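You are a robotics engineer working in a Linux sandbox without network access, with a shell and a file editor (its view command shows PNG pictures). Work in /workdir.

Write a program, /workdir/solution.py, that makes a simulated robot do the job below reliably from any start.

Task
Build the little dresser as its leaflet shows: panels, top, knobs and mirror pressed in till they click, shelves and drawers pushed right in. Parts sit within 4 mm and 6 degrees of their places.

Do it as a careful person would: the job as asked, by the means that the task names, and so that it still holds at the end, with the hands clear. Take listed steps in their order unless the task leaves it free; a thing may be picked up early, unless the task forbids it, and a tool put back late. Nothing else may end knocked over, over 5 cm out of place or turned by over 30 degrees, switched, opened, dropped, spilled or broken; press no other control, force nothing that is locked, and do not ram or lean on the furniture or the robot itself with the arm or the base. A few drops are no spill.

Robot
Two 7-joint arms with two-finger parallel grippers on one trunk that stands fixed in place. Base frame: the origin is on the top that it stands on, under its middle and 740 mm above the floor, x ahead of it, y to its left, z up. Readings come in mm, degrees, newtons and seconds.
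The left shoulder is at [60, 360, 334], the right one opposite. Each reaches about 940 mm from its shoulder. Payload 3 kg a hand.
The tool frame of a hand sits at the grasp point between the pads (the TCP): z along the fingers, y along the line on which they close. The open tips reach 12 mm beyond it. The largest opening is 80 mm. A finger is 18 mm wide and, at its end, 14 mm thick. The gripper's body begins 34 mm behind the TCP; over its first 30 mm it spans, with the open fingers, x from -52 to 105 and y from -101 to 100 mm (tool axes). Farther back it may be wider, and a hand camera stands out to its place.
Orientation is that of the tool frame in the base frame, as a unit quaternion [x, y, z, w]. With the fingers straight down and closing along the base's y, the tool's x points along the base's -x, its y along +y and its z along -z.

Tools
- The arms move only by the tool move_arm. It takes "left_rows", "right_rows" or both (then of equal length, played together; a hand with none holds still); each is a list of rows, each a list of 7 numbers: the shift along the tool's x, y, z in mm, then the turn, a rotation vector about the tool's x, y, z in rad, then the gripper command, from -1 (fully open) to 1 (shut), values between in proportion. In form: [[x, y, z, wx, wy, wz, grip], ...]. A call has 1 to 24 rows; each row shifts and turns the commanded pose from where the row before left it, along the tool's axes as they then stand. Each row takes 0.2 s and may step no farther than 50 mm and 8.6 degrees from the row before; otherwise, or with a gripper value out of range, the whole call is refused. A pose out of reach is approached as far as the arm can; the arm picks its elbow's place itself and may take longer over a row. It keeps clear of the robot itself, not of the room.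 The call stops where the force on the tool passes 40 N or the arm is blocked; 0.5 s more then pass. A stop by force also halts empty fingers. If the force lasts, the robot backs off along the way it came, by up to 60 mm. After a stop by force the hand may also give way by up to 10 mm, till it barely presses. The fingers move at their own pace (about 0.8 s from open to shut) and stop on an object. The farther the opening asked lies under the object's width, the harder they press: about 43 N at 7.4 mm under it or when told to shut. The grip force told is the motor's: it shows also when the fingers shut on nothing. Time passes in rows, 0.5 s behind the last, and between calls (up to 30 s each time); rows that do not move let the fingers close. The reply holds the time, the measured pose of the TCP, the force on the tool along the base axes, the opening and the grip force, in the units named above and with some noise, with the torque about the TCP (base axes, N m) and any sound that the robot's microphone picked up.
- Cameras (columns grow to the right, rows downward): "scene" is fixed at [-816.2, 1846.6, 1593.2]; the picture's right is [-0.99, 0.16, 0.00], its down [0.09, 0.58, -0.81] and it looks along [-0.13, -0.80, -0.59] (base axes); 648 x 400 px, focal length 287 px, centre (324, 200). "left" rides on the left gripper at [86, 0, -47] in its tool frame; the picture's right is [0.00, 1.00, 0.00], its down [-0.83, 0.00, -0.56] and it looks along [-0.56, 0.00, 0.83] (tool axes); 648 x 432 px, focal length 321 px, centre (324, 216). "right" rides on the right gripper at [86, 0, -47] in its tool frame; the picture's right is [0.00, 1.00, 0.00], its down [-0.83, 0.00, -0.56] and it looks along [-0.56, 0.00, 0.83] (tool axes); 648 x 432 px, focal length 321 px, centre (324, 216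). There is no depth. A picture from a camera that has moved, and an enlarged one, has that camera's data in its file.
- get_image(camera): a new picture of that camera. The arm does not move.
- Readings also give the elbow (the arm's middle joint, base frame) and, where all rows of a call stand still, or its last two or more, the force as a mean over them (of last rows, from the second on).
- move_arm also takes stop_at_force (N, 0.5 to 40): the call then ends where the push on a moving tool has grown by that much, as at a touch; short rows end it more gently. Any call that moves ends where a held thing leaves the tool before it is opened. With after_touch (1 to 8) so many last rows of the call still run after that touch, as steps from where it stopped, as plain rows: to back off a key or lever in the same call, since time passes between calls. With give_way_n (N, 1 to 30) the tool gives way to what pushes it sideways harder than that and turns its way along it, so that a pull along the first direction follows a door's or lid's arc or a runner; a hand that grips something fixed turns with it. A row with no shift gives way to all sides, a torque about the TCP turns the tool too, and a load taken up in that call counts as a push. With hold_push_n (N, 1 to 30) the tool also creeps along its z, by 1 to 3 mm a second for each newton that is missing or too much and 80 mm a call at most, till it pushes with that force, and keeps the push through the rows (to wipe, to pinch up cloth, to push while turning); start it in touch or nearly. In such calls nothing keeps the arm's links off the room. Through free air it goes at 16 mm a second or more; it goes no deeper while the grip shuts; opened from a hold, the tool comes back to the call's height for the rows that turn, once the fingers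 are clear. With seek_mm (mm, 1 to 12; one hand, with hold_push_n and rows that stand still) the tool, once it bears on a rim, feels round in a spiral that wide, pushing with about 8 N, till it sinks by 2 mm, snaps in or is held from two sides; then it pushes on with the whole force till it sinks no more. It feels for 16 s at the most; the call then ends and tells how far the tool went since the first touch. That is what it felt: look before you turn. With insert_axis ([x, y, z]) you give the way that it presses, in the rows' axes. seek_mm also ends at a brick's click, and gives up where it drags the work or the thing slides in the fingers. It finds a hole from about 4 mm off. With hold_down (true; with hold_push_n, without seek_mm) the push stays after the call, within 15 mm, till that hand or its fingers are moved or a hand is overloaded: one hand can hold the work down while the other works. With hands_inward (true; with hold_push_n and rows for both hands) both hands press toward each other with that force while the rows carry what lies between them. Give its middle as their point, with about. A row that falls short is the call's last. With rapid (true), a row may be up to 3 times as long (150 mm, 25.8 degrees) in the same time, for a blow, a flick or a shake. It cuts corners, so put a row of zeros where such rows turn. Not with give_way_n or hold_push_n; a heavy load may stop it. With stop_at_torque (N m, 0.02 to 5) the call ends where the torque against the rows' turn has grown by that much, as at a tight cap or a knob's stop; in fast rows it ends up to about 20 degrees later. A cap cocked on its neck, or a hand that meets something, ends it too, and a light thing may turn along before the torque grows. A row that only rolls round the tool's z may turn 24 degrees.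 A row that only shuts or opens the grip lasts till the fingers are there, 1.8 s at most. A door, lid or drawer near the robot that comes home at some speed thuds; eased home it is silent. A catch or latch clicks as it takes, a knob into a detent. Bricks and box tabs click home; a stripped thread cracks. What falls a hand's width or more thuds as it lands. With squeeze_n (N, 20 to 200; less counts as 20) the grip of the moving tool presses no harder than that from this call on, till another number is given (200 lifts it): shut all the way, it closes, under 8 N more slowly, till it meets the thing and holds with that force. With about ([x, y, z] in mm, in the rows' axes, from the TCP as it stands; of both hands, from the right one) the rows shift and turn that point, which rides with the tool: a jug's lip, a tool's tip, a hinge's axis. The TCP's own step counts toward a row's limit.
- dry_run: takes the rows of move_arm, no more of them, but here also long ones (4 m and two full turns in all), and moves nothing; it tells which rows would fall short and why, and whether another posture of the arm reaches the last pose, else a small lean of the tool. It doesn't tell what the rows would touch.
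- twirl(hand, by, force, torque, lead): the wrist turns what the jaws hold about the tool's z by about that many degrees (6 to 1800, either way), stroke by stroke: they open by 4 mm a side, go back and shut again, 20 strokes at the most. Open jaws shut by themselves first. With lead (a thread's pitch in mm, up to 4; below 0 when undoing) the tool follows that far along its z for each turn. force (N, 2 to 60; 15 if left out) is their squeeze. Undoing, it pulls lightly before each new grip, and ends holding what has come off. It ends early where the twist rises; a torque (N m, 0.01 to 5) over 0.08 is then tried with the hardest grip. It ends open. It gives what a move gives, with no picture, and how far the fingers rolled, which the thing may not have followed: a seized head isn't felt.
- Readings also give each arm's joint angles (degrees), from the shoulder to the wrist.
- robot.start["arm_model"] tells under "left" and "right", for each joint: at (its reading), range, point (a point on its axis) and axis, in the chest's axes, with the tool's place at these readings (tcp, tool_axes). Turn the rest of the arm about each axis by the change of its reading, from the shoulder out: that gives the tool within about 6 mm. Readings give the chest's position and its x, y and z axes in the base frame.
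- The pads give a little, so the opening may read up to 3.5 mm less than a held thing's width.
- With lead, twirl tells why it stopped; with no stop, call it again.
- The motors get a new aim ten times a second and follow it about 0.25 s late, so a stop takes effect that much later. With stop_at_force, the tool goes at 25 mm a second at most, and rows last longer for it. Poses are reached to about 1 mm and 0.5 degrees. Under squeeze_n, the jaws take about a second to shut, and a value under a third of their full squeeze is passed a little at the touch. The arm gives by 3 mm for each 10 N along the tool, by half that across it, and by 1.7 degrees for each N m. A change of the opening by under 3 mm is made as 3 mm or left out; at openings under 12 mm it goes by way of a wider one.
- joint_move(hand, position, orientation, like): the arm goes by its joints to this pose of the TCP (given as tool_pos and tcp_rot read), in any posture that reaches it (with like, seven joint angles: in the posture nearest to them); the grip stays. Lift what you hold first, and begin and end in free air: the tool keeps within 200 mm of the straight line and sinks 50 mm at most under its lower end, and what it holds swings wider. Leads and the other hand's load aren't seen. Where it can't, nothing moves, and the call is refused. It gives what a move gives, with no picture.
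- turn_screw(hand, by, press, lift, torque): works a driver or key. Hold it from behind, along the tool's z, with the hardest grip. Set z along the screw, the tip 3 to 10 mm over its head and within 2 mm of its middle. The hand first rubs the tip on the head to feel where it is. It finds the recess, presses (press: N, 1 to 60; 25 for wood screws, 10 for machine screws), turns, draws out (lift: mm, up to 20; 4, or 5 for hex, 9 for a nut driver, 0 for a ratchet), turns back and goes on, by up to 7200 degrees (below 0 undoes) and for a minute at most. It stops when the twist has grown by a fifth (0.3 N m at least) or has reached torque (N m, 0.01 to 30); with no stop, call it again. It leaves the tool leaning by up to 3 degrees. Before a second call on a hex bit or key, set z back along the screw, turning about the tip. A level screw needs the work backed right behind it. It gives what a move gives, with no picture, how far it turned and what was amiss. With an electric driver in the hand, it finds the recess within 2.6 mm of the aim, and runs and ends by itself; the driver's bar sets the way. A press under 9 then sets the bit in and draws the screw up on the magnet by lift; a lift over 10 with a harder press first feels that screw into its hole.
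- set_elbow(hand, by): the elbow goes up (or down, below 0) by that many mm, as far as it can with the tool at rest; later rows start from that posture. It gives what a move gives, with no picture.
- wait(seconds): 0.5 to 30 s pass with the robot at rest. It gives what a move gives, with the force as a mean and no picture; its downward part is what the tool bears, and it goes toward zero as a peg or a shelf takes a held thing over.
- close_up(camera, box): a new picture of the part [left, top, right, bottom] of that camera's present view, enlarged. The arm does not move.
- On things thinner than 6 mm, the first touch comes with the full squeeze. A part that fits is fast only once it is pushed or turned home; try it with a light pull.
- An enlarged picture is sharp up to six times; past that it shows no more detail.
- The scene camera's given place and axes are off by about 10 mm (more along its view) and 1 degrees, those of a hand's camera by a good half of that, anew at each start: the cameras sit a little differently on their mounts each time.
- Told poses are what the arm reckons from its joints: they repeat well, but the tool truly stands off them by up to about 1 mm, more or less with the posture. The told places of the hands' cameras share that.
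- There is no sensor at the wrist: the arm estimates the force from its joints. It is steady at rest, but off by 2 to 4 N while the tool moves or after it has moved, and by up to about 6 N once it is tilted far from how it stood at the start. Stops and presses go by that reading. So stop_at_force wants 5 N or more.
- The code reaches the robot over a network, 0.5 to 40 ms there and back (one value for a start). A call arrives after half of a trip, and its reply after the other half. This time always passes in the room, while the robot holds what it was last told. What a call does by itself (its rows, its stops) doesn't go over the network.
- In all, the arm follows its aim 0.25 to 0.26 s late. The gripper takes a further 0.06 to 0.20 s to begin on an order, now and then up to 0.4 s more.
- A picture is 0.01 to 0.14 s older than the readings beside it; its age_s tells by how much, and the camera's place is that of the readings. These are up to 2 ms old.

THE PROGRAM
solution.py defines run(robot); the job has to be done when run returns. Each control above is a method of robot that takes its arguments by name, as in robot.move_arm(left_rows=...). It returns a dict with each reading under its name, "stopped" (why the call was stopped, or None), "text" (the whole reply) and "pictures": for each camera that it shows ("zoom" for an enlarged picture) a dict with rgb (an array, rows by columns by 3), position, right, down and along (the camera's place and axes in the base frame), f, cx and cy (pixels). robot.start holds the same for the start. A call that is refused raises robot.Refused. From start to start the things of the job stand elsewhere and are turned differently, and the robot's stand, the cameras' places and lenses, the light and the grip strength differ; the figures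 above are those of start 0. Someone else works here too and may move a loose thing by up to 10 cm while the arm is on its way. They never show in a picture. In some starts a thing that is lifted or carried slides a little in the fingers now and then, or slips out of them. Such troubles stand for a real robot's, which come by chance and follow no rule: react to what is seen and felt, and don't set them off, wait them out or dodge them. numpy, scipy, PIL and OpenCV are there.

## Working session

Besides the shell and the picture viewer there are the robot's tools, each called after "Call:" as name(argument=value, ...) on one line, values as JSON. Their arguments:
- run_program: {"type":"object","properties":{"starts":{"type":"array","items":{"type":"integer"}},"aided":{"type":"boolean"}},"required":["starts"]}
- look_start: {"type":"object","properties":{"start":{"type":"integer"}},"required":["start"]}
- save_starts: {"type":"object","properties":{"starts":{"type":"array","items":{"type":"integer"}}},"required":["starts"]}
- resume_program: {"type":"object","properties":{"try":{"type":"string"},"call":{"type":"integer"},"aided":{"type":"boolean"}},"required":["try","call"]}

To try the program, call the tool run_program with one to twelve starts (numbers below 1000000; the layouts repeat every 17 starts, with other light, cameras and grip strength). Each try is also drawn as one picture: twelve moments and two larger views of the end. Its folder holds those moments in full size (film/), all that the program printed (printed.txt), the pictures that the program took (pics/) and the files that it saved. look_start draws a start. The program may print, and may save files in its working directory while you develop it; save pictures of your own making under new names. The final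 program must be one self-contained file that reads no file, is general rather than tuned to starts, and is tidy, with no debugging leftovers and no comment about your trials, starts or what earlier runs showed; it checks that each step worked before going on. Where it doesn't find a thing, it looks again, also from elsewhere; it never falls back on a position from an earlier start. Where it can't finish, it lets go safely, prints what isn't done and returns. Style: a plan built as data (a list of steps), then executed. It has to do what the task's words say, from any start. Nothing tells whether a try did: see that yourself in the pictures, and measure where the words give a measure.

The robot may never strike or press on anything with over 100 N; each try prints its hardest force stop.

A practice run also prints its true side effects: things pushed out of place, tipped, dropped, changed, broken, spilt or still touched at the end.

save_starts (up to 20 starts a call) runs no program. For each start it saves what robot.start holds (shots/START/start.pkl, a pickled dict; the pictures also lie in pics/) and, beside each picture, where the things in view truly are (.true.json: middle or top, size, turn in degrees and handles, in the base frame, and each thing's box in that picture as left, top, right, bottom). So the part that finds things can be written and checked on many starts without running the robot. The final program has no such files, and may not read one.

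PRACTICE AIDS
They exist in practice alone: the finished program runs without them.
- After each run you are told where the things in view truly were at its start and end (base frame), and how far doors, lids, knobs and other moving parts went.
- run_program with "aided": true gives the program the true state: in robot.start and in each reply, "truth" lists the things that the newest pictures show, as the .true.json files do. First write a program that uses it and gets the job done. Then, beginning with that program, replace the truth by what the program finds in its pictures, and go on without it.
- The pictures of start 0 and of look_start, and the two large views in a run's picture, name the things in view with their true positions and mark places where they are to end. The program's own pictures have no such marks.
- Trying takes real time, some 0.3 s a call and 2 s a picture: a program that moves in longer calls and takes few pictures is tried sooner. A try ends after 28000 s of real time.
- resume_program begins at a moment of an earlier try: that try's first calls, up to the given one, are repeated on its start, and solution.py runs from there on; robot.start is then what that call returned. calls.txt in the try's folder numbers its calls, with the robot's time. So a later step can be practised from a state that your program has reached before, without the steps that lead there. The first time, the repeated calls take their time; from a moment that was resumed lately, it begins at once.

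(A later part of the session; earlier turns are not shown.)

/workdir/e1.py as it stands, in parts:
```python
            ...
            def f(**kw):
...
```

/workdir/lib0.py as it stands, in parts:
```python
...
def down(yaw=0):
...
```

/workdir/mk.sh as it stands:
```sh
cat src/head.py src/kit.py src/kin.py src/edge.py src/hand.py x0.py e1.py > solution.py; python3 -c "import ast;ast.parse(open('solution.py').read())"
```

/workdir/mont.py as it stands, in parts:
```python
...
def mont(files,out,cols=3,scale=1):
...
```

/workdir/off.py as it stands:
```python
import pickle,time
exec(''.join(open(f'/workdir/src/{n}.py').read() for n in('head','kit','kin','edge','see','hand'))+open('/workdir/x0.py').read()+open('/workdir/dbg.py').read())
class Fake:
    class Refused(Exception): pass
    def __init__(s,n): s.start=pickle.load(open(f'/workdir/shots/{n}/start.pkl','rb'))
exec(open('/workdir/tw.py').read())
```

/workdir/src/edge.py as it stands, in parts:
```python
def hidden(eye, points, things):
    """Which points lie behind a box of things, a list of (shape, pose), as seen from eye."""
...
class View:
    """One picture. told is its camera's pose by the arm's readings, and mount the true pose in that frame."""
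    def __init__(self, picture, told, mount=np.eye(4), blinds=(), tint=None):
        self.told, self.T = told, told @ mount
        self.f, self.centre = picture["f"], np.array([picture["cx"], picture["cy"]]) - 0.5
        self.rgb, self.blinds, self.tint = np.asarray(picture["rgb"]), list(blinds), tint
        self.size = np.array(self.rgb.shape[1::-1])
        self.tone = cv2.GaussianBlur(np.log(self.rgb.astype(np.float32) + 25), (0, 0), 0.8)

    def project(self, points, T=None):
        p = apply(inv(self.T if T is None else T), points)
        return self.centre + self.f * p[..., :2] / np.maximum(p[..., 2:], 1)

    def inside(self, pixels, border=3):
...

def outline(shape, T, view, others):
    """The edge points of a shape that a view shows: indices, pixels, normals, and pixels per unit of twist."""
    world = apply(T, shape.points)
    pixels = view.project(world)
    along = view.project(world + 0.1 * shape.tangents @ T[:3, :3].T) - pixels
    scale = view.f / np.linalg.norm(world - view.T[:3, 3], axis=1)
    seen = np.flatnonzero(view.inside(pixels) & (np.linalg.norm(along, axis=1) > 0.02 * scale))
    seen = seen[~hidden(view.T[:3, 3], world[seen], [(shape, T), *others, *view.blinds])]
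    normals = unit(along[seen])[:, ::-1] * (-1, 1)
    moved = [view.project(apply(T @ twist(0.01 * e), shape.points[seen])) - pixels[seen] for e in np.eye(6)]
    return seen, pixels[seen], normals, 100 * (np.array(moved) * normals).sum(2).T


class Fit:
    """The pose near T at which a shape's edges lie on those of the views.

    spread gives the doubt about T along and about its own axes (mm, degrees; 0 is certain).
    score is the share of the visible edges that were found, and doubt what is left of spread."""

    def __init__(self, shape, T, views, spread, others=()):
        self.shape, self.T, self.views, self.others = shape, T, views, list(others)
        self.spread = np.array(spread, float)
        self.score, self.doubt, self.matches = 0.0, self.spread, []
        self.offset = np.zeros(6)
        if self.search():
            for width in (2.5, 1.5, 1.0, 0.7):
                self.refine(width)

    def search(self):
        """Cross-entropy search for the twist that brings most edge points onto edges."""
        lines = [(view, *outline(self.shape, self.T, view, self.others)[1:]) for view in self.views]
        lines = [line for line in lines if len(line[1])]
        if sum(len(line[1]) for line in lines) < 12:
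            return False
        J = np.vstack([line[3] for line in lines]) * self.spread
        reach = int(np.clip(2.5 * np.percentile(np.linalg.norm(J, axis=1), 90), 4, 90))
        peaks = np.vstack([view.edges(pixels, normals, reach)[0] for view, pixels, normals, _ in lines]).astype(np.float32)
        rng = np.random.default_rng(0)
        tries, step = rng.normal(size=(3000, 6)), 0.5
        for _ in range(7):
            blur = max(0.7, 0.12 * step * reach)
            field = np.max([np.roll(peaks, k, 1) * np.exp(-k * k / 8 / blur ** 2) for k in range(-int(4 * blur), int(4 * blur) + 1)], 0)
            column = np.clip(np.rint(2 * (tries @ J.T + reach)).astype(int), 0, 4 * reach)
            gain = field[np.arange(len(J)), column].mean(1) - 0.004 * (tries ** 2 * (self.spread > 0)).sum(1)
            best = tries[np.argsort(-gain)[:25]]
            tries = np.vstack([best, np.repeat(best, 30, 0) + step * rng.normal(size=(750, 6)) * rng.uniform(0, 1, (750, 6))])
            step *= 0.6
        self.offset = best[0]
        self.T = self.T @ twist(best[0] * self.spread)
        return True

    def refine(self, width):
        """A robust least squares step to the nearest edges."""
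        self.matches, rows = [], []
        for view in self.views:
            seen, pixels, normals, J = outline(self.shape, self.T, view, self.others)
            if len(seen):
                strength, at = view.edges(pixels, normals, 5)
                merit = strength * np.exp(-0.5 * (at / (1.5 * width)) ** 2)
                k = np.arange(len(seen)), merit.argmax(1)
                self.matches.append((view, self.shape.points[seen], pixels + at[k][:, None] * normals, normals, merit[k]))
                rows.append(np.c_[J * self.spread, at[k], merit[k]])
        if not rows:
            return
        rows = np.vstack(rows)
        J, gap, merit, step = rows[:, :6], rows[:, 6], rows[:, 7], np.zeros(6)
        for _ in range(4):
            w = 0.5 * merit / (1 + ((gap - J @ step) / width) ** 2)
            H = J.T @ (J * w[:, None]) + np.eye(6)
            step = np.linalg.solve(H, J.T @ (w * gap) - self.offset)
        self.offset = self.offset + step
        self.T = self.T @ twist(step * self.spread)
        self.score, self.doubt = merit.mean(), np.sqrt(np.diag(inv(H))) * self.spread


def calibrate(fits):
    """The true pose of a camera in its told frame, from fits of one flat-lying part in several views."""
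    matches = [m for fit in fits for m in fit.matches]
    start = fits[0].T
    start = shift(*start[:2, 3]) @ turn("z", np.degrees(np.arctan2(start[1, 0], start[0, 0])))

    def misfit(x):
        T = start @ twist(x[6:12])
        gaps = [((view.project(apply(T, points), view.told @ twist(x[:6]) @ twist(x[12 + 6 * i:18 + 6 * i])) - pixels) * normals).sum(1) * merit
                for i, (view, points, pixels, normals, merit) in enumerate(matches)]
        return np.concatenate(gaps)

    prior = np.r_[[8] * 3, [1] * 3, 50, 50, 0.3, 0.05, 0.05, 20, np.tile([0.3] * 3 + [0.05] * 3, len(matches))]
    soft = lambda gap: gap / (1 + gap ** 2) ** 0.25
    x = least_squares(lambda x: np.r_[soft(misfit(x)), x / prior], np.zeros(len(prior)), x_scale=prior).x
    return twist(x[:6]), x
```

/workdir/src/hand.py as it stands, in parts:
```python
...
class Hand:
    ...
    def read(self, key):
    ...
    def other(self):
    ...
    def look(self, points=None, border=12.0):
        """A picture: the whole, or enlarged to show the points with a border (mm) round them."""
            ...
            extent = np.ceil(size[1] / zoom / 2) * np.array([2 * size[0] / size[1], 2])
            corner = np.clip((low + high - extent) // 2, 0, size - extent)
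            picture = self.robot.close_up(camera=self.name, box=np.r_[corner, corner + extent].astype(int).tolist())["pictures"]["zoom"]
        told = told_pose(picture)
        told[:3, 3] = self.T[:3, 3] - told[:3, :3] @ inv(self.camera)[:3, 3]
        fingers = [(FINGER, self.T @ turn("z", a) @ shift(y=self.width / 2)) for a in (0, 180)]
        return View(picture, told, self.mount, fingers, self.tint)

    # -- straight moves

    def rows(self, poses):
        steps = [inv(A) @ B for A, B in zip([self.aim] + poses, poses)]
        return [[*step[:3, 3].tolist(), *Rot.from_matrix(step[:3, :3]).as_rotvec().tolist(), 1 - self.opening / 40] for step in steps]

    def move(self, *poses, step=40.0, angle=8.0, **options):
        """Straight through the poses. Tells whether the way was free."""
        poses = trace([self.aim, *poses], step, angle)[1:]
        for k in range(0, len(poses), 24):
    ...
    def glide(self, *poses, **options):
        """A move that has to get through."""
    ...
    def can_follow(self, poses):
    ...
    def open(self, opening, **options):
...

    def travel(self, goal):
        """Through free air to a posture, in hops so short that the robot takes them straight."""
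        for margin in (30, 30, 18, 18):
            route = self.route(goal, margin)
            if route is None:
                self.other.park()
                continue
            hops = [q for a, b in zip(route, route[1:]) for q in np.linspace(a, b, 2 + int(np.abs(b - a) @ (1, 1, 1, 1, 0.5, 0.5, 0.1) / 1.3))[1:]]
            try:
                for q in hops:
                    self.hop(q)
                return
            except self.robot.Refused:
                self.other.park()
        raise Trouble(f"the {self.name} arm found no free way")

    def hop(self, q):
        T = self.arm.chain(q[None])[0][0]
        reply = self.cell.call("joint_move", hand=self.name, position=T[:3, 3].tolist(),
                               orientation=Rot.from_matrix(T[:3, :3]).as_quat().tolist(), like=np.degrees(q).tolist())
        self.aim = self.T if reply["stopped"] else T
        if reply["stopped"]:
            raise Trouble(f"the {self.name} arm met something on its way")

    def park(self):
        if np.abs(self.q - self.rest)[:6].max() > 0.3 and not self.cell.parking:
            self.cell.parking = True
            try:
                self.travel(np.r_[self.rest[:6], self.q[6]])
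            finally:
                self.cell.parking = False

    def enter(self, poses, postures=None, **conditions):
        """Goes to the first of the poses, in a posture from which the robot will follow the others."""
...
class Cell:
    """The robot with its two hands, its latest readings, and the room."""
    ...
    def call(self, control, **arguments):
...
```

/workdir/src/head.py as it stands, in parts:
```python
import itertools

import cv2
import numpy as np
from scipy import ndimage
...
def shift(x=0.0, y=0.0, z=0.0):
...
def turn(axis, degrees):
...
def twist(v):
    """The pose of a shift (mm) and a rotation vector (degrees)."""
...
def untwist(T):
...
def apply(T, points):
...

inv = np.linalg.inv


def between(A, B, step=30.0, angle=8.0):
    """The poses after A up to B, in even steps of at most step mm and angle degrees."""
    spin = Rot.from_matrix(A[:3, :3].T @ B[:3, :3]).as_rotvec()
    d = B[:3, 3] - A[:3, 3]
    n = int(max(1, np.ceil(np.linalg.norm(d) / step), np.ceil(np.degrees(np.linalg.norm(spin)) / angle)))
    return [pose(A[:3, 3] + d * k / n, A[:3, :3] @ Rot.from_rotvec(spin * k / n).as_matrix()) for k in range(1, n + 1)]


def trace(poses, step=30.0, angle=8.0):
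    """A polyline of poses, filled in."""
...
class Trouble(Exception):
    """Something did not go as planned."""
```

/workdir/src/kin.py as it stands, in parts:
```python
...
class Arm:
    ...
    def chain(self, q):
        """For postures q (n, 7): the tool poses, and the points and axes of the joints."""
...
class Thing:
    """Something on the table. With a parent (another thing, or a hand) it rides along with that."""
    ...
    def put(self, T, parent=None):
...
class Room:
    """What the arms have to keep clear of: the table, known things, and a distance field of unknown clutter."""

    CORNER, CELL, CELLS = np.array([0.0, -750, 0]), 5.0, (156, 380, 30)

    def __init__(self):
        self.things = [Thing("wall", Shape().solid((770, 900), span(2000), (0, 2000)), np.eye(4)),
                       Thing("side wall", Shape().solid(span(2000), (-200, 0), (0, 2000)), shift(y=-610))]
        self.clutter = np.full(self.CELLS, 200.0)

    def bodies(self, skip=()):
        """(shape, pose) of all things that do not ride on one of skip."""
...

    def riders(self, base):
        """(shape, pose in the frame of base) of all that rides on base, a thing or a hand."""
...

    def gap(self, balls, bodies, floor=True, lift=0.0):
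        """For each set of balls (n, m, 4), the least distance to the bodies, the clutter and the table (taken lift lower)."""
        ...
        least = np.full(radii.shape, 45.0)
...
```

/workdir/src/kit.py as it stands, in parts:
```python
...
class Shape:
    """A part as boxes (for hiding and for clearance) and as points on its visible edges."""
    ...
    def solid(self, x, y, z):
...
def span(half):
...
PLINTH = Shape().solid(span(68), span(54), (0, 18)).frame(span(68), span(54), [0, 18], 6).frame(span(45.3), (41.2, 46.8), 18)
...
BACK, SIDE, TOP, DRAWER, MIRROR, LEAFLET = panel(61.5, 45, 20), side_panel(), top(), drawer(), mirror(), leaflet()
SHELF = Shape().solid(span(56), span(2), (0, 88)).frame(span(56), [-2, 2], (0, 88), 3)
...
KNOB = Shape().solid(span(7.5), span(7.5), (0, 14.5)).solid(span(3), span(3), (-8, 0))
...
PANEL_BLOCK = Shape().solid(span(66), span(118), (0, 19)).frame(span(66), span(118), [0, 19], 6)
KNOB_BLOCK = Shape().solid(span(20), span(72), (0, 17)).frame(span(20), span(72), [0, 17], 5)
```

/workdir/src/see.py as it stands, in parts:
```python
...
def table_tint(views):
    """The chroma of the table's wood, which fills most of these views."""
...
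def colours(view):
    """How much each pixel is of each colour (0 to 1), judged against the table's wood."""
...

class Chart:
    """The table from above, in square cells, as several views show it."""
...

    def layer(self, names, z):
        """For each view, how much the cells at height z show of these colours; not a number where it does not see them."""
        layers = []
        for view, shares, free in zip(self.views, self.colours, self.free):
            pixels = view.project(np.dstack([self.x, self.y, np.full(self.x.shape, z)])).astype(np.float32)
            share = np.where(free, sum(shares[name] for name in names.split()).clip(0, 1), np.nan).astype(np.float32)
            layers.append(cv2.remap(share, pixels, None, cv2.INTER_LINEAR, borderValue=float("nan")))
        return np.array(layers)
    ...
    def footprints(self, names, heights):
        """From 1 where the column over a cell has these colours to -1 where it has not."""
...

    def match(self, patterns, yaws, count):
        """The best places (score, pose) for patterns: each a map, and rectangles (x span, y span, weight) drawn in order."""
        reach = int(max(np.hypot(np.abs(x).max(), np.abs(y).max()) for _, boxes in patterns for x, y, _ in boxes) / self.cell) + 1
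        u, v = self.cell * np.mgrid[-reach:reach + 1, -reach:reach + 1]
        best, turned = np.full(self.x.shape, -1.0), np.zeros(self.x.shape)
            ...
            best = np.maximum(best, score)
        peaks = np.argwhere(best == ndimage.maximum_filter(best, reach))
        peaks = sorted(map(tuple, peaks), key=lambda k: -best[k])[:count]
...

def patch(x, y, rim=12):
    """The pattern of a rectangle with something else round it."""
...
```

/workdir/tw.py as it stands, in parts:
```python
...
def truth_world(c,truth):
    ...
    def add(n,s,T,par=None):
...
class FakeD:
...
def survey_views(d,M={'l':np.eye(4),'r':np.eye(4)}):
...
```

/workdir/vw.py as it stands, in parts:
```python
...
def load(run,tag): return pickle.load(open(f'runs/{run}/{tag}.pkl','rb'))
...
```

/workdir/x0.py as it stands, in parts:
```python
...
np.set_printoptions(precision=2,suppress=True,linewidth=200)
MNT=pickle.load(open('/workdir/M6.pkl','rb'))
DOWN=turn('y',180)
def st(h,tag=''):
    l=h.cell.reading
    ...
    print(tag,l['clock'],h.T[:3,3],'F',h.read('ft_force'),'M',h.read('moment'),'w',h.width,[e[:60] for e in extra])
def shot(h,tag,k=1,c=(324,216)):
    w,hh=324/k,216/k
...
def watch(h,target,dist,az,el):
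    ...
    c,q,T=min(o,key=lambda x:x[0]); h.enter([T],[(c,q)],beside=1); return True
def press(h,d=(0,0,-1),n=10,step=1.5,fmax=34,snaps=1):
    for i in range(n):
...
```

```bash
cd /workdir && python3 - <<'E'
s=open('src/see.py').read()
s=s[:s.index('\nFLAT =')]
a=s.index('class Chart'); b=s.index('    def layer')
s=s[:a]+'''def silhouettes(view, bodies, border):
    """The pixels that the bodies cover, with a border (mm) round them."""
    mask = np.zeros(view.rgb.shape[:2], np.uint8)
    for shape, T in bodies:
        for box in shape.boxes:
            corners = view.project(apply(T, list(itertools.product(*(box + [[-border], [border]]).T))))
            cv2.fillConvexPoly(mask, cv2.convexHull(corners.clip(-9000, 9000).astype(np.int32)), 1)
    return mask > 0


class Chart:
    """The table from above, in square cells, as several views show it. The bodies known pass for bare table."""

    def __init__(self, views, low, high, cell, known=()):
        self.views, self.cell = views, cell
        self.x, self.y = np.meshgrid(*[np.arange(a, b, cell) for a, b in zip(low, high)], indexing="ij")
        self.steep = np.array([(1 + ((self.x - x) ** 2 + (self.y - y) ** 2) / z ** 2) ** -6 for x, y, z in (v.T[:3, 3] for v in views)])
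        self.colours = [colours(view) for view in views]
        for view, shares in zip(views, self.colours):
            explained, blind = silhouettes(view, known, 4), silhouettes(view, view.blinds, 3)
            for name, share in shares.items():
                share[explained], share[blind] = 0.7 * (name == "wood"), np.nan

'''+s[b:]
a=s.index('        for view, shares, free in'); b=s.index('            layers.append')
s=s[:a]+'''        for view, shares in zip(self.views, self.colours):
            pixels = view.project(np.dstack([self.x, self.y, np.full(self.x.shape, z)])).astype(np.float32)
            share = sum(shares[name] for name in names.split()).clip(0, 1)
'''+s[b:]
s=s.replace('''    def match(self, patterns, yaws, count):
        """The best places (score, pose) for patterns: each a map, and rectangles (x span, y span, weight) drawn in order."""
''','''    def match(self, patterns, yaws, count):
        """The best places (score, pose) for patterns: each colours, heights, and rectangles (x span, y span, sign) drawn in order."""
        patterns = [(self.footprints(names, heights), boxes) for names, heights, boxes in patterns]
''').replace("ndimage.maximum_filter(best, reach)","ndimage.maximum_filter(best, reach + 1)")
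s=s.replace("def patch(x, y, rim=12):","def patch(x, y, rim=12.0):")
open('src/see.py','w').write(s)

s=open('src/kin.py').read()
s=s.replace("(156, 380, 30)","(156, 400, 40)")
s=s.replace('''    def bodies(self, skip=()):''','''    def chart_clutter(self, views, kit):
        """All that is neither bare table nor a known thing; it is taken to be the taller the farther it is from the kit's places."""
        chart = Chart(views, self.CORNER[:2], (self.CORNER + self.CELL * np.array(self.CELLS))[:2], self.CELL, self.bodies()[2:])
        covered = np.maximum(chart.footprints("wood", (0,)), chart.footprints("wood", (10,))) < 0.1
        apart = np.min([np.hypot(chart.x - x, chart.y - y) for x, y in kit], 0)
        height = np.clip(0.42 * apart, 35, 180) * ndimage.binary_opening(covered, np.ones((2, 2)))
        self.clutter = ndimage.distance_transform_edt(height[..., None] <= self.CELL * np.arange(self.CELLS[2]), self.CELL) - self.CELL / 2

    def bodies(self, skip=()):''')
s=s.replace('''    def gap(self''','''    def whole(self, base):
        """One shape of a thing and all that is fitted to it."""
        shape = Shape()
        for part, T in self.riders(base):
            shape.add(part, T)
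        return shape

    def gap(self''')
open('src/kin.py','w').write(s)

s=open('src/edge.py').read()
a=s.index('def calibrate')
s=s[:a]+'''def calibrate(fits, T):
    """From fits of one part that rests on the table at about T: the true pose of the camera in its told frame, and of the part."""
    matches = [m for fit in fits for m in fit.matches]
    moved = lambda x: shift(*T[:3, 3]) @ twist(x) @ shift(*-T[:3, 3]) @ T

    def misfit(x):
        gaps = [((view.project(apply(moved(x[6:12]), points), view.told @ twist(x[:6]) @ twist(wobble)) - pixels) * normals).sum(1) * merit
                for wobble, (view, points, pixels, normals, merit) in zip(x[12:].reshape(-1, 6), matches)]
        gaps = np.concatenate(gaps)
        return np.r_[gaps / (1 + gaps ** 2) ** 0.25, x / prior]

    prior = np.r_[[10] * 3, [1] * 3, 50, 50, 0.3, 0.05, 0.05, 20, np.tile([0.3] * 3 + [0.05] * 3, len(matches))]
    x = least_squares(misfit, np.zeros(len(prior)), x_scale=prior).x
    return twist(x[:6]), moved(x[6:12])
'''
s=s.replace('''        self.told, self.T = told, told @ mount
''','''        self.told, self.T = told, told @ mount
''')
open('src/edge.py','w').write(s)
E
cat > src/stock.py <<'E'


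# ---------------------------------------------------------------- what lies on the table

LYING_DRAWER = turn("x", 90) @ shift(z=44.35)
BLOCK_SLOTS = [("back", shift(0, 102.5, 19)), ("side", shift(0, 61.5, 19)), ("side", shift(0, 20.5, 19)),
               ("shelf", shift(0, -20.5, 5)), ("shelf", shift(0, -61.5, 5)), ("mirror", shift(0, -102.5, 19))]
BOARD = [("blue", (2, 18), patch(span(68), span(54)))]
PATTERNS = {
    "leaflet": [("white brown blue pink gold", (0,), [(span(230), (-115, 0), -1), (span(210), (-97, 90), 1)]),
                ("white", (0,), [(span(210), (-112, -97), -1), (span(210), (-97, -75), 1)])],
    "plinth": BOARD, "top": BOARD,
    "drawer": [("white", (10, 33), patch(span(53), span(46)))],
    "knob block": [("brown", (3, 17), patch(span(20), span(72)))],
    "panel block": [("brown pink blue gold", (0, 19), patch(span(66), span(118)))]}


def steepest(views, T):
    """The view that shows a place best."""
    def merit(view):
        ring = apply(shift(*T[:2, 3]), [(x, y, 20) for x in (-60, 0, 60) for y in (-60, 0, 60)])
        seen = view.inside(view.project(ring)) & ~hidden(view.T[:3, 3], ring, view.blinds)
        return seen.mean() - 0.3 * np.linalg.norm((view.T - T)[:2, 3]) / view.T[2, 3]
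    return max(views, key=merit)


def settled(shape, T, rest, turns, views, others=(), doubt=5.0):
    """The best fit of a shape that rests on the table at about T, turned by any of turns."""
    up = np.abs(rest[2, :3])
    spread = np.r_[doubt * (1 - up), 3 * up].round(3)
    return max((Fit(shape, T @ turn("z", a) @ rest, [steepest(views, T)], spread, others) for a in turns), key=lambda fit: fit.score)
E
cat > p8.py <<'E'
exec(open('p3.py').read().split('for n in map')[0]); exec(open('src/stock.py').read())
C=pickle.load(open('cal.pkl','rb')); from mont import mont; ims=[]
FULL=Shape().add(PANEL_BLOCK,np.eye(4))
for k,T in BLOCK_SLOTS: FULL.add(dict(back=BACK,side=SIDE,shelf=SHELF,mirror=MIRROR)[k],T)
def e3(f,U): 
    d=untwist(inv(U)@f.T); return f'{f.score:.2f}:{np.linalg.norm(d[:3]):.0f}/{np.linalg.norm(d[3:]):.0f}'
for n in map(int,sys.argv[2:]):
    r=FakeD(n); c=Cell(r); W=truth_world(c,r.d['truth']); cal=sys.argv[1]=='1'
    V=survey_views(r.d,{s:C.get((n,s),np.eye(4)) if cal else np.eye(4) for s in 'lr'}); t=time.time(); db=4 if cal else 7
    ch=Chart(V,(0,-700),(760,1100),3.0); o=[]; I=np.eye(4)
    for s,T in ch.match(BOARD,range(0,180,6),2):
        k=min(('plinth','top'),key=lambda k:np.linalg.norm((W[k].T-T)[:2,3]))
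        fs={(j,a):settled(W[j].shape,T,I,[a],V,doubt=db) for j in('plinth','top') for a in(0,180)}; rk=sorted(fs,key=lambda j:-fs[j].score)
        o.append(f"{k[0]}{rk[0][0][0]} {e3(fs[rk[0]],W[k].T)} {fs[rk[1]].score:.2f}")
    for s,T in ch.match(PATTERNS['drawer'],range(0,90,6),3):
        U=min((W[f'drawer{k}'].T for k in range(3)),key=lambda U:np.linalg.norm((U@shift(z=-44)-T)[:2,3]))
        fs=sorted((settled(DRAWER,T,LYING_DRAWER,[a],V,doubt=db) for a in(0,90,180,270)),key=lambda f:-f.score); o.append(f'd{s:.2f} {e3(fs[0],U)} {fs[1].score:.2f}')
    m=ch.match(PATTERNS['panel block'],range(0,180,5),3)
    fs=sorted((settled(FULL,T,I,[a],V,doubt=db+2) for s,T in m for a in(0,180)),key=lambda f:-f.score); o.append(f"B {m[0][0]:.2f},{m[1][0]:.2f} {e3(fs[0],W['block'].T)} {fs[1].score:.2f}")
    print(n,' | '.join(o),round(time.time()-t,1))
E
sed -i "s/'edge','see','hand'/'edge','see','hand'/" off.py; export OMP_NUM_THREADS=1; (python3 p8.py 0 0 1 2 3 4 5 6 7 8 9 10 11 12 13 14 15 >o1.txt & python3 p8.py 1 0 1 2 5 8 9 10 12 13 14 15 > o2.txt; wait); cat o1.txt; echo; cat o2.txt
```

```text
0 tt 0.73:6/0 0.59 | pp 0.93:4/0 0.71 | d0.84 0.75:8/1 0.66 | d0.82 0.75:8/0 0.64 | d0.78 0.79:8/1 0.70 | B 0.72,0.54 0.76:3/0 0.46 1.7
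1 tt 0.73:5/0 0.59 | pp 0.94:3/0 0.78 | d0.67 0.73:6/0 0.59 | d0.67 0.76:6/2 0.70 | d0.66 0.72:13/2 0.66 | B 0.67,0.55 0.73:5/1 0.44 1.7
2 tt 0.69:3/0 0.58 | pp 0.92:4/0 0.71 | d0.75 0.77:83/180 0.75 | d0.70 0.66:83/176 0.63 | d0.66 0.74:11/0 0.70 | B 0.68,0.56 0.65:5/0 0.50 1.7
3 tt 0.66:6/1 0.61 | pp 0.75:4/0 0.56 | d0.83 0.84:6/0 0.76 | d0.72 0.73:92/179 0.72 | d0.63 0.81:7/0 0.71 | B 0.67,0.55 0.57:5/1 0.39 1.6
4 tt 0.67:5/0 0.57 | pp 0.90:6/0 0.70 | d0.77 0.74:5/1 0.60 | d0.77 0.72:6/0 0.68 | d0.69 0.80:5/1 0.75 | B 0.60,0.53 0.55:8/0 0.42 1.6
5 pp 0.93:8/0 0.73 | tt 0.77:7/0 0.64 | d0.73 0.82:10/0 0.76 | d0.68 0.79:10/1 0.71 | d0.67 0.78:8/1 0.68 | B 0.65,0.53 0.78:6/0 0.45 1.6
6 pp 0.93:14/1 0.71 | tt 0.78:12/0 0.65 | d0.72 0.86:1/0 0.78 | d0.72 0.80:3/0 0.67 | d0.69 0.80:4/1 0.65 | B 0.65,0.52 0.71:14/1 0.49 1.6
7 tt 0.69:12/0 0.59 | pp 0.94:12/0 0.72 | d0.78 0.83:11/1 0.80 | d0.67 0.83:9/0 0.71 | d0.65 0.77:13/1 0.71 | B 0.66,0.55 0.69:9/0 0.36 1.6
8 tt 0.70:2/0 0.57 | pp 0.92:2/1 0.72 | d0.81 0.81:10/0 0.69 | d0.77 0.78:11/1 0.71 | d0.67 0.78:10/0 0.71 | B 0.70,0.55 0.67:1/0 0.43 1.6
9 tt 0.74:3/0 0.58 | pp 0.91:4/0 0.68 | d0.78 0.71:14/1 0.68 | d0.69 0.67:102/179 0.67 | d0.65 0.72:14/0 0.65 | B 0.68,0.56 0.75:6/0 0.42 1.7
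10 pp 0.80:6/0 0.63 | tt 0.69:9/1 0.53 | d0.82 0.66:9/0 0.56 | d0.77 0.74:7/1 0.67 | d0.67 0.72:90/179 0.70 | B 0.68,0.55 0.67:6/0 0.40 1.6
11 tt 0.75:8/0 0.63 | pp 0.95:7/0 0.74 | d0.79 0.62:15/2 0.55 | d0.79 0.73:16/1 0.67 | d0.67 0.72:105/180 0.71 | B 0.72,0.56 0.76:6/0 0.48 1.5
12 pp 0.77:13/1 0.59 | tt 0.68:6/1 0.55 | d0.78 0.82:8/0 0.76 | d0.77 0.78:12/1 0.69 | d0.75 0.84:10/0 0.77 | B 0.61,0.54 0.61:10/1 0.49 1.6
13 tt 0.64:5/0 0.54 | pp 0.92:5/1 0.71 | d0.80 0.75:12/0 0.60 | d0.64 0.78:98/179 0.73 | d0.63 0.75:7/0 0.71 | B 0.66,0.56 0.65:5/0 0.41 1.5
14 tt 0.73:3/1 0.59 | pp 0.95:4/0 0.73 | d0.81 0.77:3/0 0.68 | d0.75 0.87:2/0 0.79 | d0.71 0.82:6/1 0.76 | B 0.69,0.56 0.74:3/0 0.49 1.5
15 tt 0.77:9/0 0.61 | pp 0.95:10/1 0.74 | d0.84 0.86:11/0 0.68 | d0.83 0.78:11/1 0.76 | d0.81 0.84:84/179 0.81 | B 0.71,0.54 0.76:11/1 0.48 1.5

0 pp 0.93:2/0 0.71 | tt 0.73:2/0 0.59 | d0.84 0.74:1/1 0.66 | d0.83 0.74:1/0 0.66 | d0.80 0.79:0/1 0.71 | B 0.74,0.54 0.76:1/0 0.40 1.7
1 tt 0.73:1/0 0.58 | pp 0.95:1/0 0.77 | d0.67 0.60:3/0 0.55 | d0.67 0.71:2/1 0.63 | d0.66 0.64:93/178 0.62 | B 0.67,0.55 0.75:2/1 0.46 1.7
2 pp 0.93:1/0 0.73 | tt 0.69:1/1 0.60 | d0.74 0.75:89/180 0.72 | d0.72 0.68:3/3 0.68 | d0.67 0.75:1/0 0.68 | B 0.69,0.56 0.74:1/0 0.47 1.6
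5 pp 0.96:1/0 0.75 | tt 0.78:1/0 0.64 | d0.82 0.82:2/0 0.77 | d0.72 0.77:1/1 0.69 | d0.68 0.79:1/1 0.73 | B 0.67,0.54 0.81:1/0 0.50 1.5
8 pp 0.92:1/0 0.72 | tt 0.70:1/0 0.57 | d0.81 0.82:1/0 0.69 | d0.77 0.80:1/1 0.73 | d0.66 0.79:2/1 0.73 | B 0.71,0.55 0.70:0/0 0.42 1.5
9 pp 0.93:3/0 0.70 | tt 0.74:3/0 0.58 | d0.80 0.70:1/1 0.68 | d0.73 0.69:90/179 0.64 | d0.67 0.70:1/0 0.64 | B 0.70,0.56 0.76:2/0 0.44 1.6
10 pp 0.95:2/0 0.73 | tt 0.71:2/1 0.61 | d0.84 0.66:3/0 0.56 | d0.77 0.74:1/1 0.68 | d0.67 0.71:88/179 0.66 | B 0.71,0.55 0.79:1/0 0.45 1.6
12 pp 0.92:1/0 0.68 | tt 0.75:1/0 0.60 | d0.79 0.82:1/0 0.78 | d0.78 0.81:1/0 0.66 | d0.75 0.87:1/0 0.80 | B 0.69,0.55 0.82:0/0 0.50 1.6
13 tt 0.66:3/1 0.59 | pp 0.93:4/0 0.71 | d0.85 0.72:0/0 0.59 | d0.71 0.74:89/179 0.71 | d0.67 0.73:2/0 0.66 | B 0.67,0.56 0.67:3/1 0.42 1.6
14 tt 0.73:1/1 0.61 | pp 0.95:0/0 0.71 | d0.84 0.81:2/0 0.69 | d0.80 0.88:1/0 0.78 | d0.77 0.78:1/1 0.73 | B 0.72,0.56 0.78:2/0 0.49 1.6
15 tt 0.76:0/0 0.62 | pp 0.96:1/0 0.73 | d0.85 0.85:2/0 0.67 | d0.84 0.78:1/0 0.77 | d0.81 0.82:1/0 0.81 | B 0.74,0.54 0.82:1/0 0.47 1.6
```

```bash
cd /workdir && cat > p9.py <<'E'
exec(open('p3.py').read().split('for n in map')[0]); exec(open('src/stock.py').read())
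C=pickle.load(open('cal.pkl','rb'))
var={'a':[("white",(10,33),patch(span(53),span(46)))],'b':[("white",(33,),patch(span(53),span(46)))],'c':[("white",(33,),patch(span(53),span(46),20))],
 'd':[("white",(33,),[(span(66),span(59),-1),(span(56),span(49),0),(span(51),span(44),1),(span(36),span(29),0)])],
 'e':[("white",(33,),patch(span(53),span(46),8))]}
R={k:[] for k in var}
for n in range(16):
    r=FakeD(n); c=Cell(r); W=truth_world(c,r.d['truth'])
    V=survey_views(r.d,{s:C.get((n,s),np.eye(4)) for s in 'lr'}); ch=Chart(V,(0,-700),(600,500),3.0)
    for k,p in var.items():
        m=ch.match(p,range(0,180,6),6); tr=[];fa=[];fs=[];ts=[]
        for s,T in m:
            e=min(np.linalg.norm((W[f'drawer{j}'].T@shift(z=-44)-T)[:2,3]) for j in range(3)); (tr if e<25 else fa).append(s)
            if k=='b': (ts if e<25 else fs).append(settled(DRAWER,T,LYING_DRAWER,(0,180),V).score)
        R[k].append((min(tr) if len(tr)==3 else 0,max(fa)))
        if k=='b': print(n,np.round(ts,2),np.round(fs,2),end=' ')
for k,v in R.items(): v=np.array(v); print('\n',k,v[:,0].min().round(2),v[:,1].max().round(2),np.sort(v[:,0]-v[:,1])[:5])
E
python3 p9.py
```

```text
0 [0.74 0.74 0.79] [0.56 0.53 0.42] 1 [0.7  0.65 0.71] [0.56 0.48 0.69] 2 [0.71 0.75 0.75] [0.41 0.56 0.48] 3 [0.85 0.77 0.83] [0.6  0.62 0.54] 4 [0.68 0.76 0.78] [0.52 0.51 0.37] 5 [0.83 0.77 0.79] [0.57 0.65 0.56] 6 [0.85 0.79 0.81] [0.53 0.67 0.65] 7 [0.85 0.79 0.82] [0.58 0.52 0.36] 8 [0.8  0.82 0.8 ] [0.57 0.54 0.63] 9 [0.7  0.7  0.69] [0.41 0.56 0.46] 10 [0.66 0.72 0.74] [0.36 0.52 0.58] 11 [0.73 0.69 0.74] [0.47 0.45 0.56] 12 [0.82 0.81 0.87] [0.58 0.65 0.52] 13 [0.74 0.73 0.74] [0.53 0.48 0.39] 14 [0.81 0.89 0.78] [0.52 0.5  0.55] 15 [0.85 0.78 0.82] [0.62 0.6  0.45] 
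 a 0.68 0.58 [0.12 0.13 0.17 0.19 0.19]

 b 0.64 0.57 [0.09 0.13 0.14 0.14 0.14]

 c 0.74 0.58 [0.17 0.2  0.21 0.24 0.24]

 d 0.72 0.56 [0.18 0.19 0.21 0.25 0.25]

 e 0.56 0.57 [0.06 0.07 0.08 0.09 0.11]
```

```bash
cd /workdir && python3 - <<'E'
s=open('src/stock.py').read()
s=s.replace('[("white", (10, 33), patch(span(53), span(46)))]','[("white", (33,), patch(span(53), span(46), 20))]')
open('src/stock.py','w').write(s)

s=open('src/edge.py').read()
s=s.replace("def outline(shape, T, view, others):","def outline(shape, T, view, others, pivot=np.eye(4)):")
s=s.replace("apply(T @ twist(0.01 * e), shape.points[seen])","apply(T @ pivot @ twist(0.01 * e) @ inv(pivot), shape.points[seen])")
s=s.replace("spread gives the doubt about T along and about its own axes (mm, degrees; 0 is certain).","spread gives the doubt about T along and about the axes of pivot, a frame on the shape (mm, degrees; 0 is certain).")
s=s.replace("spread, others=()):\n        self.shape, self.T, self.views, self.others = shape, T, views, list(others)","spread, others=(), pivot=np.eye(4)):\n        self.shape, self.T, self.views, self.others, self.pivot = shape, T, views, list(others), pivot")
s=s.replace("view, self.others)","view, self.others, self.pivot)")
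s=s.replace("        self.T = self.T @ twist(best[0] * self.spread)\n","        self.advance(best[0])\n").replace("        self.offset = best[0]\n","")
s=s.replace("        self.offset = self.offset + step\n        self.T = self.T @ twist(step * self.spread)\n","        self.advance(step)\n")
s=s.replace("    def search(self):","""    def advance(self, step):
        self.offset = self.offset + step
        self.T = self.T @ self.pivot @ twist(step * self.spread) @ inv(self.pivot)

    def search(self):""")
s=s.replace("    def project(self","""    def remount(self, mount):
        self.T = self.told @ mount

    def project(self""")
open('src/edge.py','w').write(s)

s=open('src/head.py').read()
s=s.replace("inv = np.linalg.inv\n","""inv = np.linalg.inv
HERE, DOWN = np.eye(4), turn("y", 180)


def level(T):
    \"\"\"The place on the table under a frame, headed like its x axis.\"\"\"
    return shift(*T[:2, 3]) @ turn("z", np.degrees(np.arctan2(T[1, 0], T[0, 0])))


def apart(A, B):
    return np.linalg.norm((A - B)[:3, 3])
""").replace("import itertools\n","import itertools\nfrom collections import namedtuple\nfrom contextlib import contextmanager\n")
open('src/head.py','w').write(s)

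s=open('src/hand.py').read()
a=s.index('    def travel(self'); b=s.index('    def park(self')
s=s[:a]+'''    def travel(self, goal):
        """Through free air to a posture, in hops so short that the robot takes them straight."""
        for margin in (30, 30, 18, 18):
            route = self.route(goal, margin)
            if route is not None and all(self.hop(q) for a, b in zip(route, route[1:]) for q in
                                         np.linspace(a, b, 2 + int(np.abs(b - a) @ (1, 1, 1, 1, 0.5, 0.5, 0.1) / 1.3))[1:]):
                return
            self.other.park()
        raise Trouble(f"the {self.name} arm found no free way")

    def hop(self, q):
        """To a posture nearby: by the joints or, where the robot will not do that, by rows along the same way."""
        poses = list(self.arm.chain(np.linspace(self.q, q, 9))[0][1:])
        try:
            reply = self.cell.call("joint_move", hand=self.name, position=poses[-1][:3, 3].tolist(),
                                   orientation=Rot.from_matrix(poses[-1][:3, :3]).as_quat().tolist(), like=np.degrees(q).tolist())
            self.aim = self.T if reply["stopped"] else poses[-1]
        except self.robot.Refused:
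            if not self.can_follow(poses):
                return False
            self.glide(*poses)
            return np.abs(self.q - q).max() < 0.4
        if reply["stopped"]:
            raise Trouble(f"the {self.name} arm was stopped on its way")
        return True

'''+s[b:]
s=s.replace('''    # -- straight moves
''','''    def overlook(self, x, y, height):
        """Brings the camera over a place on the table, looking down. Tells whether it could."""
        options = []
        for yaw, aside in itertools.product((90, 270, 0, 180), (0, 0.25)):
            eye = shift(x, y) @ turn("z", yaw) @ turn("x", 180 + np.degrees(aside)) @ shift(z=-height)
            T = eye @ inv(self.camera)
            if len(options) < 2 and self.fits([T, T], self.opening, load=self.room.riders(self), margin=25) > 0:
                options += [(cost + 8 * aside + (yaw % 180 == 0), q, T) for cost, q in self.postures([T], self.room.riders(self))[:1]]
        if options:
            cost, q, T = min(options, key=lambda option: option[0])
            self.enter([T], [(cost, q)])
        return bool(options)

    # -- straight moves
''')
open('src/hand.py','w').write(s)
E
cat >> src/stock.py <<'E'


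SURVEY = {"left": [(330, 130), (470, 420), (360, 720)], "right": [(330, -130), (470, -400)]}
CALIBRATION = [(-100, 0, 0, 190), (0, 0, 0, 190), (100, 0, 0, 190), (50, -90, 90, 300), (-50, -90, -90, 300)]
SHAPES = {"plinth": PLINTH, "top": TOP, "back": BACK, "side": SIDE, "shelf": SHELF, "drawer": DRAWER, "knob": KNOB, "mirror": MIRROR,
          "leaflet": LEAFLET, "panel block": PANEL_BLOCK, "knob block": KNOB_BLOCK}


class Scout(Cell):
    """Finds the kit, and keeps what is known of it up to date."""

    def add(self, name, T, parent=None):
        self.room.things.append(Thing(name, SHAPES[name], T, parent))
        return self.room.things[-1]

    def all(self, name):
        return [thing for thing in self.room.things if thing.name == name]

    def survey(self):
        """Looks the table over, calibrates the cameras and takes stock."""
        views = {hand: [] for hand in self.hands}
        for hand in self.hands:
            hand.glide(shift(z=max(0, 380 - hand.T[2, 3])) @ hand.T, stop_at_force=25)
        for aside in ((0, 0), (-70, 90), (50, -90)):
            self.room.things[2:] = [Thing("unknown", Shape().solid((100, 770), span(1500), (0, 200)).solid((360, 770), span(1500), (0, 270)), HERE)]
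            for hand in self.hands:
                hand.other.park()
                views[hand] += [hand.look() for place in SURVEY[hand.name] if hand.overlook(*np.add(place, aside), 600)]
                hand.tint = table_tint(views[hand])
                for view in views[hand]:
                    view.tint = hand.tint
            if self.take_stock(sum(views.values(), [])):
                break
        else:
            raise Trouble("the kit is not all there")
        for hand in self.hands[::-1]:
            self.calibrate(hand)
            for view in views[hand]:
                view.remount(hand.mount)
        self.views = sum(views.values(), [])
        self.take_stock(self.views)

    def take_stock(self, views):
        """Replaces all that is known by what the views show. Tells whether that is the whole kit."""
        del self.room.things[2:]
        for score, T in Chart(views, (0, -1000), (800, 1400), 4.0).match(PATTERNS["leaflet"], range(-120, -59, 2), 4):
            if score > 0.55:
                self.add("leaflet", T)
        chart = Chart(views, (0, -700), (760, 1100), 3.0, self.room.bodies()[2:])
        places = lambda name, count, least: [T for score, T in chart.match(PATTERNS[name], range(0, 180, 5), count) if score > least]
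        boards, drawers, knob_blocks = places("plinth", 2, 0.6), places("drawer", 3, 0.62), places("knob block", 1, 0.5)
        if len(boards) < 2 or len(drawers) < 3 or not knob_blocks:
            return False
        fits = [[settled(shape, T, HERE, (0, 180), views) for shape in (PLINTH, TOP)] for T in boards]
        plinth, top = max([(fits[0][0], fits[1][1]), (fits[1][0], fits[0][1])], key=lambda pair: pair[0].score + pair[1].score)
        self.dresser = self.add("plinth", plinth.T)
        self.add("top", top.T)
        for T in drawers:
            self.add("drawer", settled(DRAWER, T, LYING_DRAWER, (0, 180), views).T)
        self.add("knob block", settled(KNOB_BLOCK, knob_blocks[0], HERE, (0,), views).T)
        block = self.add("panel block", HERE)
        for name, T in BLOCK_SLOTS:
            self.add(name, T, block)
        fit = max((settled(self.room.whole(block), T, HERE, (0, 180), views, doubt=8) for T in places("panel block", 3, 0)), key=lambda fit: fit.score)
        block.put(fit.T)
        self.room.chart_clutter(views, [thing.T[:2, 3] for thing in self.room.things[2:] if thing.name != "leaflet"])
        return min(fit.score + 0.05, plinth.score, top.score) > 0.55

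    def calibrate(self, hand):
        """Finds where the hand's camera truly sits, from views of one part from all round."""
        reach = lambda thing: abs(np.linalg.norm(thing.T[:2, 3] - hand.arm.points[0, :2]) - 470) + 150 * (thing.name == "drawer")
        for thing in sorted(self.all("plinth") + self.all("top") + self.all("drawer"), key=reach):
            middle = shift(*self.room.corners(thing).mean(0)[:2])
            for yaw in range(0, 360, 30):
                poses = [middle @ turn("z", yaw + a) @ shift(x, y, z) @ DOWN for a, x, y, z in CALIBRATION]
                postures = hand.fits(poses, 80, margin=20) > 0 and hand.postures(poses)
                if postures:
                    break
            else:
                continue
            hand.enter(poses, postures)
            views = []
            for T in poses:
                hand.glide(T)
                views.append(hand.look(self.room.corners(thing), 25))
            starts = [middle @ turn("z", a) @ inv(middle) @ thing.T for a in (0, 180)]
            T = max(starts, key=lambda T: sum(Fit(thing.shape, T, [view], (10, 10, 10, 2, 2, 2)).score for view in views))
            for doubt in (10, 1.5, 0.6):
                fits = [Fit(thing.shape, T, [view], np.repeat([doubt, 0.2 * doubt], 3)) for view in views]
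                hand.mount, T = calibrate([fit for fit in fits if fit.score > 0.5] or fits, T)
                for view in views:
                    view.remount(hand.mount)
            if min(Fit(thing.shape, T, [view], np.repeat([0.3, 0.05], 3)).score for view in views) > 0.6:
                return
            hand.mount = HERE
        raise Trouble(f"the {hand.name} camera could not be calibrated")
E
python3 - <<'E'
s=open('/workdir/src/kin.py').read()
s=s.replace('''    def whole(self, base):''','''    def corners(self, base):
        """The corners of the box round a thing and what is fitted to it."""
        boxes = self.whole(base).boxes
        return apply(base.T, list(itertools.product(*zip(boxes[:, 0].min(0), boxes[:, 1].max(0)))))

    def whole(self, base):''')
open('/workdir/src/kin.py','w').write(s)
s=open('/workdir/x0.py').read()
s=s.replace("MNT=pickle.load(open('/workdir/M6.pkl','rb'))\nDOWN=turn('y',180)\n","")
a=s.index('def shot'); b=s.index('CAMERA=')
s=s[:a]+"def keep(v,tag): pickle.dump({k:x for k,x in v.__dict__.items() if k not in('tone','blinds')}|{'blinds':[(s.boxes,T) for s,T in v.blinds]},open(tag+'.pkl','wb')); return v\n"+s[b:]
a=s.index('def press'); b=s.index('_call=')
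s=s[:a]+s[b:]
open('/workdir/x0.py','w').write(s)
E
cat >> dbg.py <<'E'
def getv(run,tag):
    import glob
    d=pickle.load(open(glob.glob(f'/workdir/runs/{run}*/{tag}.pkl')[0],'rb')); v=View.__new__(View); v.__dict__.update(d)
    v.tone=cv2.GaussianBlur(np.log(v.rgb.astype(np.float32)+25),(0,0),0.8); bl=[]
    for b,T in d['blinds']: s=Shape(); s.boxes=b; bl.append((s,T))
    v.blinds=bl; return v
E
sed -i "s/'see','hand'/'see','hand','stock'/" off.py
echo 'cat src/head.py src/kit.py src/kin.py src/edge.py src/see.py src/hand.py src/stock.py $(ls src/job.py 2>/dev/null) x0.py e1.py > solution.py; python3 -c "import ast;ast.parse(open(\"solution.py\").read())"' > mk.sh
cat > e1.py <<'E'
def run(robot):
    c=Scout(robot); t=time.time(); c.survey(); print('t',time.time()-t,c.reading['clock'])
    for t in c.room.things[2:]: print(t.name,t.T[:3,3],untwist(level(t.T))[5].round(1),end='; ')
    L,R=c.hands; kb=c.all('knob block')[0]
    R.overlook(*(kb.T[:2,3]+(-60,20)),430); keep(R.look(),'A'); keep(R.look(c.room.corners(kb),80),'B')
    for k,d in enumerate(c.all('drawer')): keep(R.look(c.room.corners(d)),f'D{k}')
    for k,p in enumerate([(475,-296,8),(382,-291,8),(408,-192,8)]):
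        for j,(az,el) in enumerate(((0,88),(-60,50))):
            if watch(R,p,160,az,el): keep(R.look(np.array([p]),18),f'K{k}{j}')
    m=c.all('mirror')[0]; a=untwist(level(m.T))[5]; p=apply(m.T,(0,0,40))
    for j,(az,el) in enumerate(((70,35),(-80,65),(0,60))):
        if watch(L,p,230,a+az,el): keep(L.look(c.room.corners(m),5),f'M{j}')
    pickle.dump([(t.name,t.T) for t in c.room.things],open('things.pkl','wb')); np.save('clutter',c.room.clutter[:,:,[1,12]])
E
sh mk.sh
```

```text
(no output)
```

Call:
run_program(starts=[8])

```text
start 8: the program ran to its end; ended at 134 s after 108 calls; force stops 0; side effects: none; picture: runs/024_start8/film.png
truly, at the start (base frame, mm): dresser plinth middle [373.0, 94.0, 9.0], turned 28.0 degrees; slide-in shelf middle [465.0, 300.0, 49.0], turned 15.0 degrees; slide-in shelf middle [476.0, 261.0, 49.0], turned 15.0 degrees; little drawer middle [436.0, -121.0, 19.0], turned 177.0 degrees; little drawer middle [229.0, -240.0, 19.0], turned -157.0 degrees; back panel middle [434.0, 419.0, 80.0], turned 15.0 degrees; side panel middle [444.0, 380.0, 80.0], turned -75.0 degrees; side panel middle [455.0, 340.0, 80.0], turned -75.0 degrees; dresser top middle [262.0, 284.0, 14.0], turned -21.0 degrees; drawer knob middle [475.0, -296.0, 8.0], turned 109.0 degrees; round mirror middle [486.0, 221.0, 57.0], turned 15.0 degrees; dresser leaflet middle [628.0, -66.0, 133.0], turned -89.0 degrees; panel block middle [460.0, 320.0, 10.0], turned -75.0 degrees; knob block middle [430.0, -230.0, 9.0], turned -90.0 degrees; dish divider middle [265.0, 495.0, 35.0], turned -180.0 degrees; dish divider middle [265.0, 535.0, 35.0], turned -180.0 degrees
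truly, at the end (base frame, mm): dresser plinth middle [373.0, 94.0, 9.0], turned 28.0 degrees; slide-in shelf middle [465.0, 300.0, 49.0], turned 15.0 degrees; slide-in shelf middle [476.0, 261.0, 49.0], turned 15.0 degrees; little drawer middle [436.0, -121.0, 19.0], turned 177.0 degrees; little drawer middle [229.0, -240.0, 19.0], turned -157.0 degrees; back panel middle [434.0, 419.0, 80.0], turned 15.0 degrees; side panel middle [444.0, 380.0, 80.0], turned -75.0 degrees; side panel middle [455.0, 340.0, 80.0], turned -75.0 degrees; dresser top middle [262.0, 284.0, 14.0], turned -21.0 degrees; drawer knob middle [382.0, -291.0, 8.0], turned -75.0 degrees; drawer knob middle [408.0, -192.0, 8.0], turned 178.0 degrees; drawer knob middle [475.0, -296.0, 8.0], turned 109.0 degrees; round mirror middle [486.0, 221.0, 57.0], turned 15.0 degrees; knob block middle [430.0, -230.0, 9.0], turned -90.0 degrees; panel block middle [460.0, 320.0, 10.0], turned -75.0 degrees; dresser leaflet middle [628.0, -66.0, 133.0], turned -89.0 degrees
t 34.61262011528015 76.9
leaflet [628. -68.   0.] -90.0; leaflet [ 644. -692.    0.] -90.0; leaflet [456. 748.   0.] -90.0; plinth [373.44  93.97   0.  ] 28.4; top [263.64 283.23   0.  ] -20.7; drawer [287.13 -50.24   0.  ] 148.9; drawer [ 212.11 -199.32    0.  ] -157.1; drawer [438.3  -76.44   0.  ] 178.0; knob block [ 430.19 -230.64    0.  ] 90.1; panel block [460.81 320.1    0.  ] 14.7; back [434.81 419.25  19.  ] 14.7; side [445.21 379.59  19.  ] 14.7; side [455.61 339.93  19.  ] 14.7; shelf [466.01 300.27   5.  ] 14.7; shelf [476.41 260.61   5.  ] 14.7; mirror [486.81 220.95  19.  ] 14.7; cannot watch
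```

```bash
cd /workdir && cat > vv.py <<'E'
import pickle,sys,glob
from mont import mont
ims=[pickle.load(open(f,'rb'))['rgb'][...,::-1] for t in sys.argv[4:] for f in sorted(glob.glob(f'runs/{sys.argv[1]}*/{t}.pkl'))]
mont(ims,'pics/m1.png',int(sys.argv[2]),float(sys.argv[3]))
E
ls runs/024*/; python3 vv.py 024 4 0.6 B D0 'K*' 'M?'
```

```text
A.pkl
B.pkl
D0.pkl
D1.pkl
D2.pkl
K01.pkl
K10.pkl
K11.pkl
K20.pkl
K21.pkl
M0.pkl
M1.pkl
M2.pkl
calls.txt
clutter.npy
film
film.png
pics
printed.txt
solution.py
things.pkl
```

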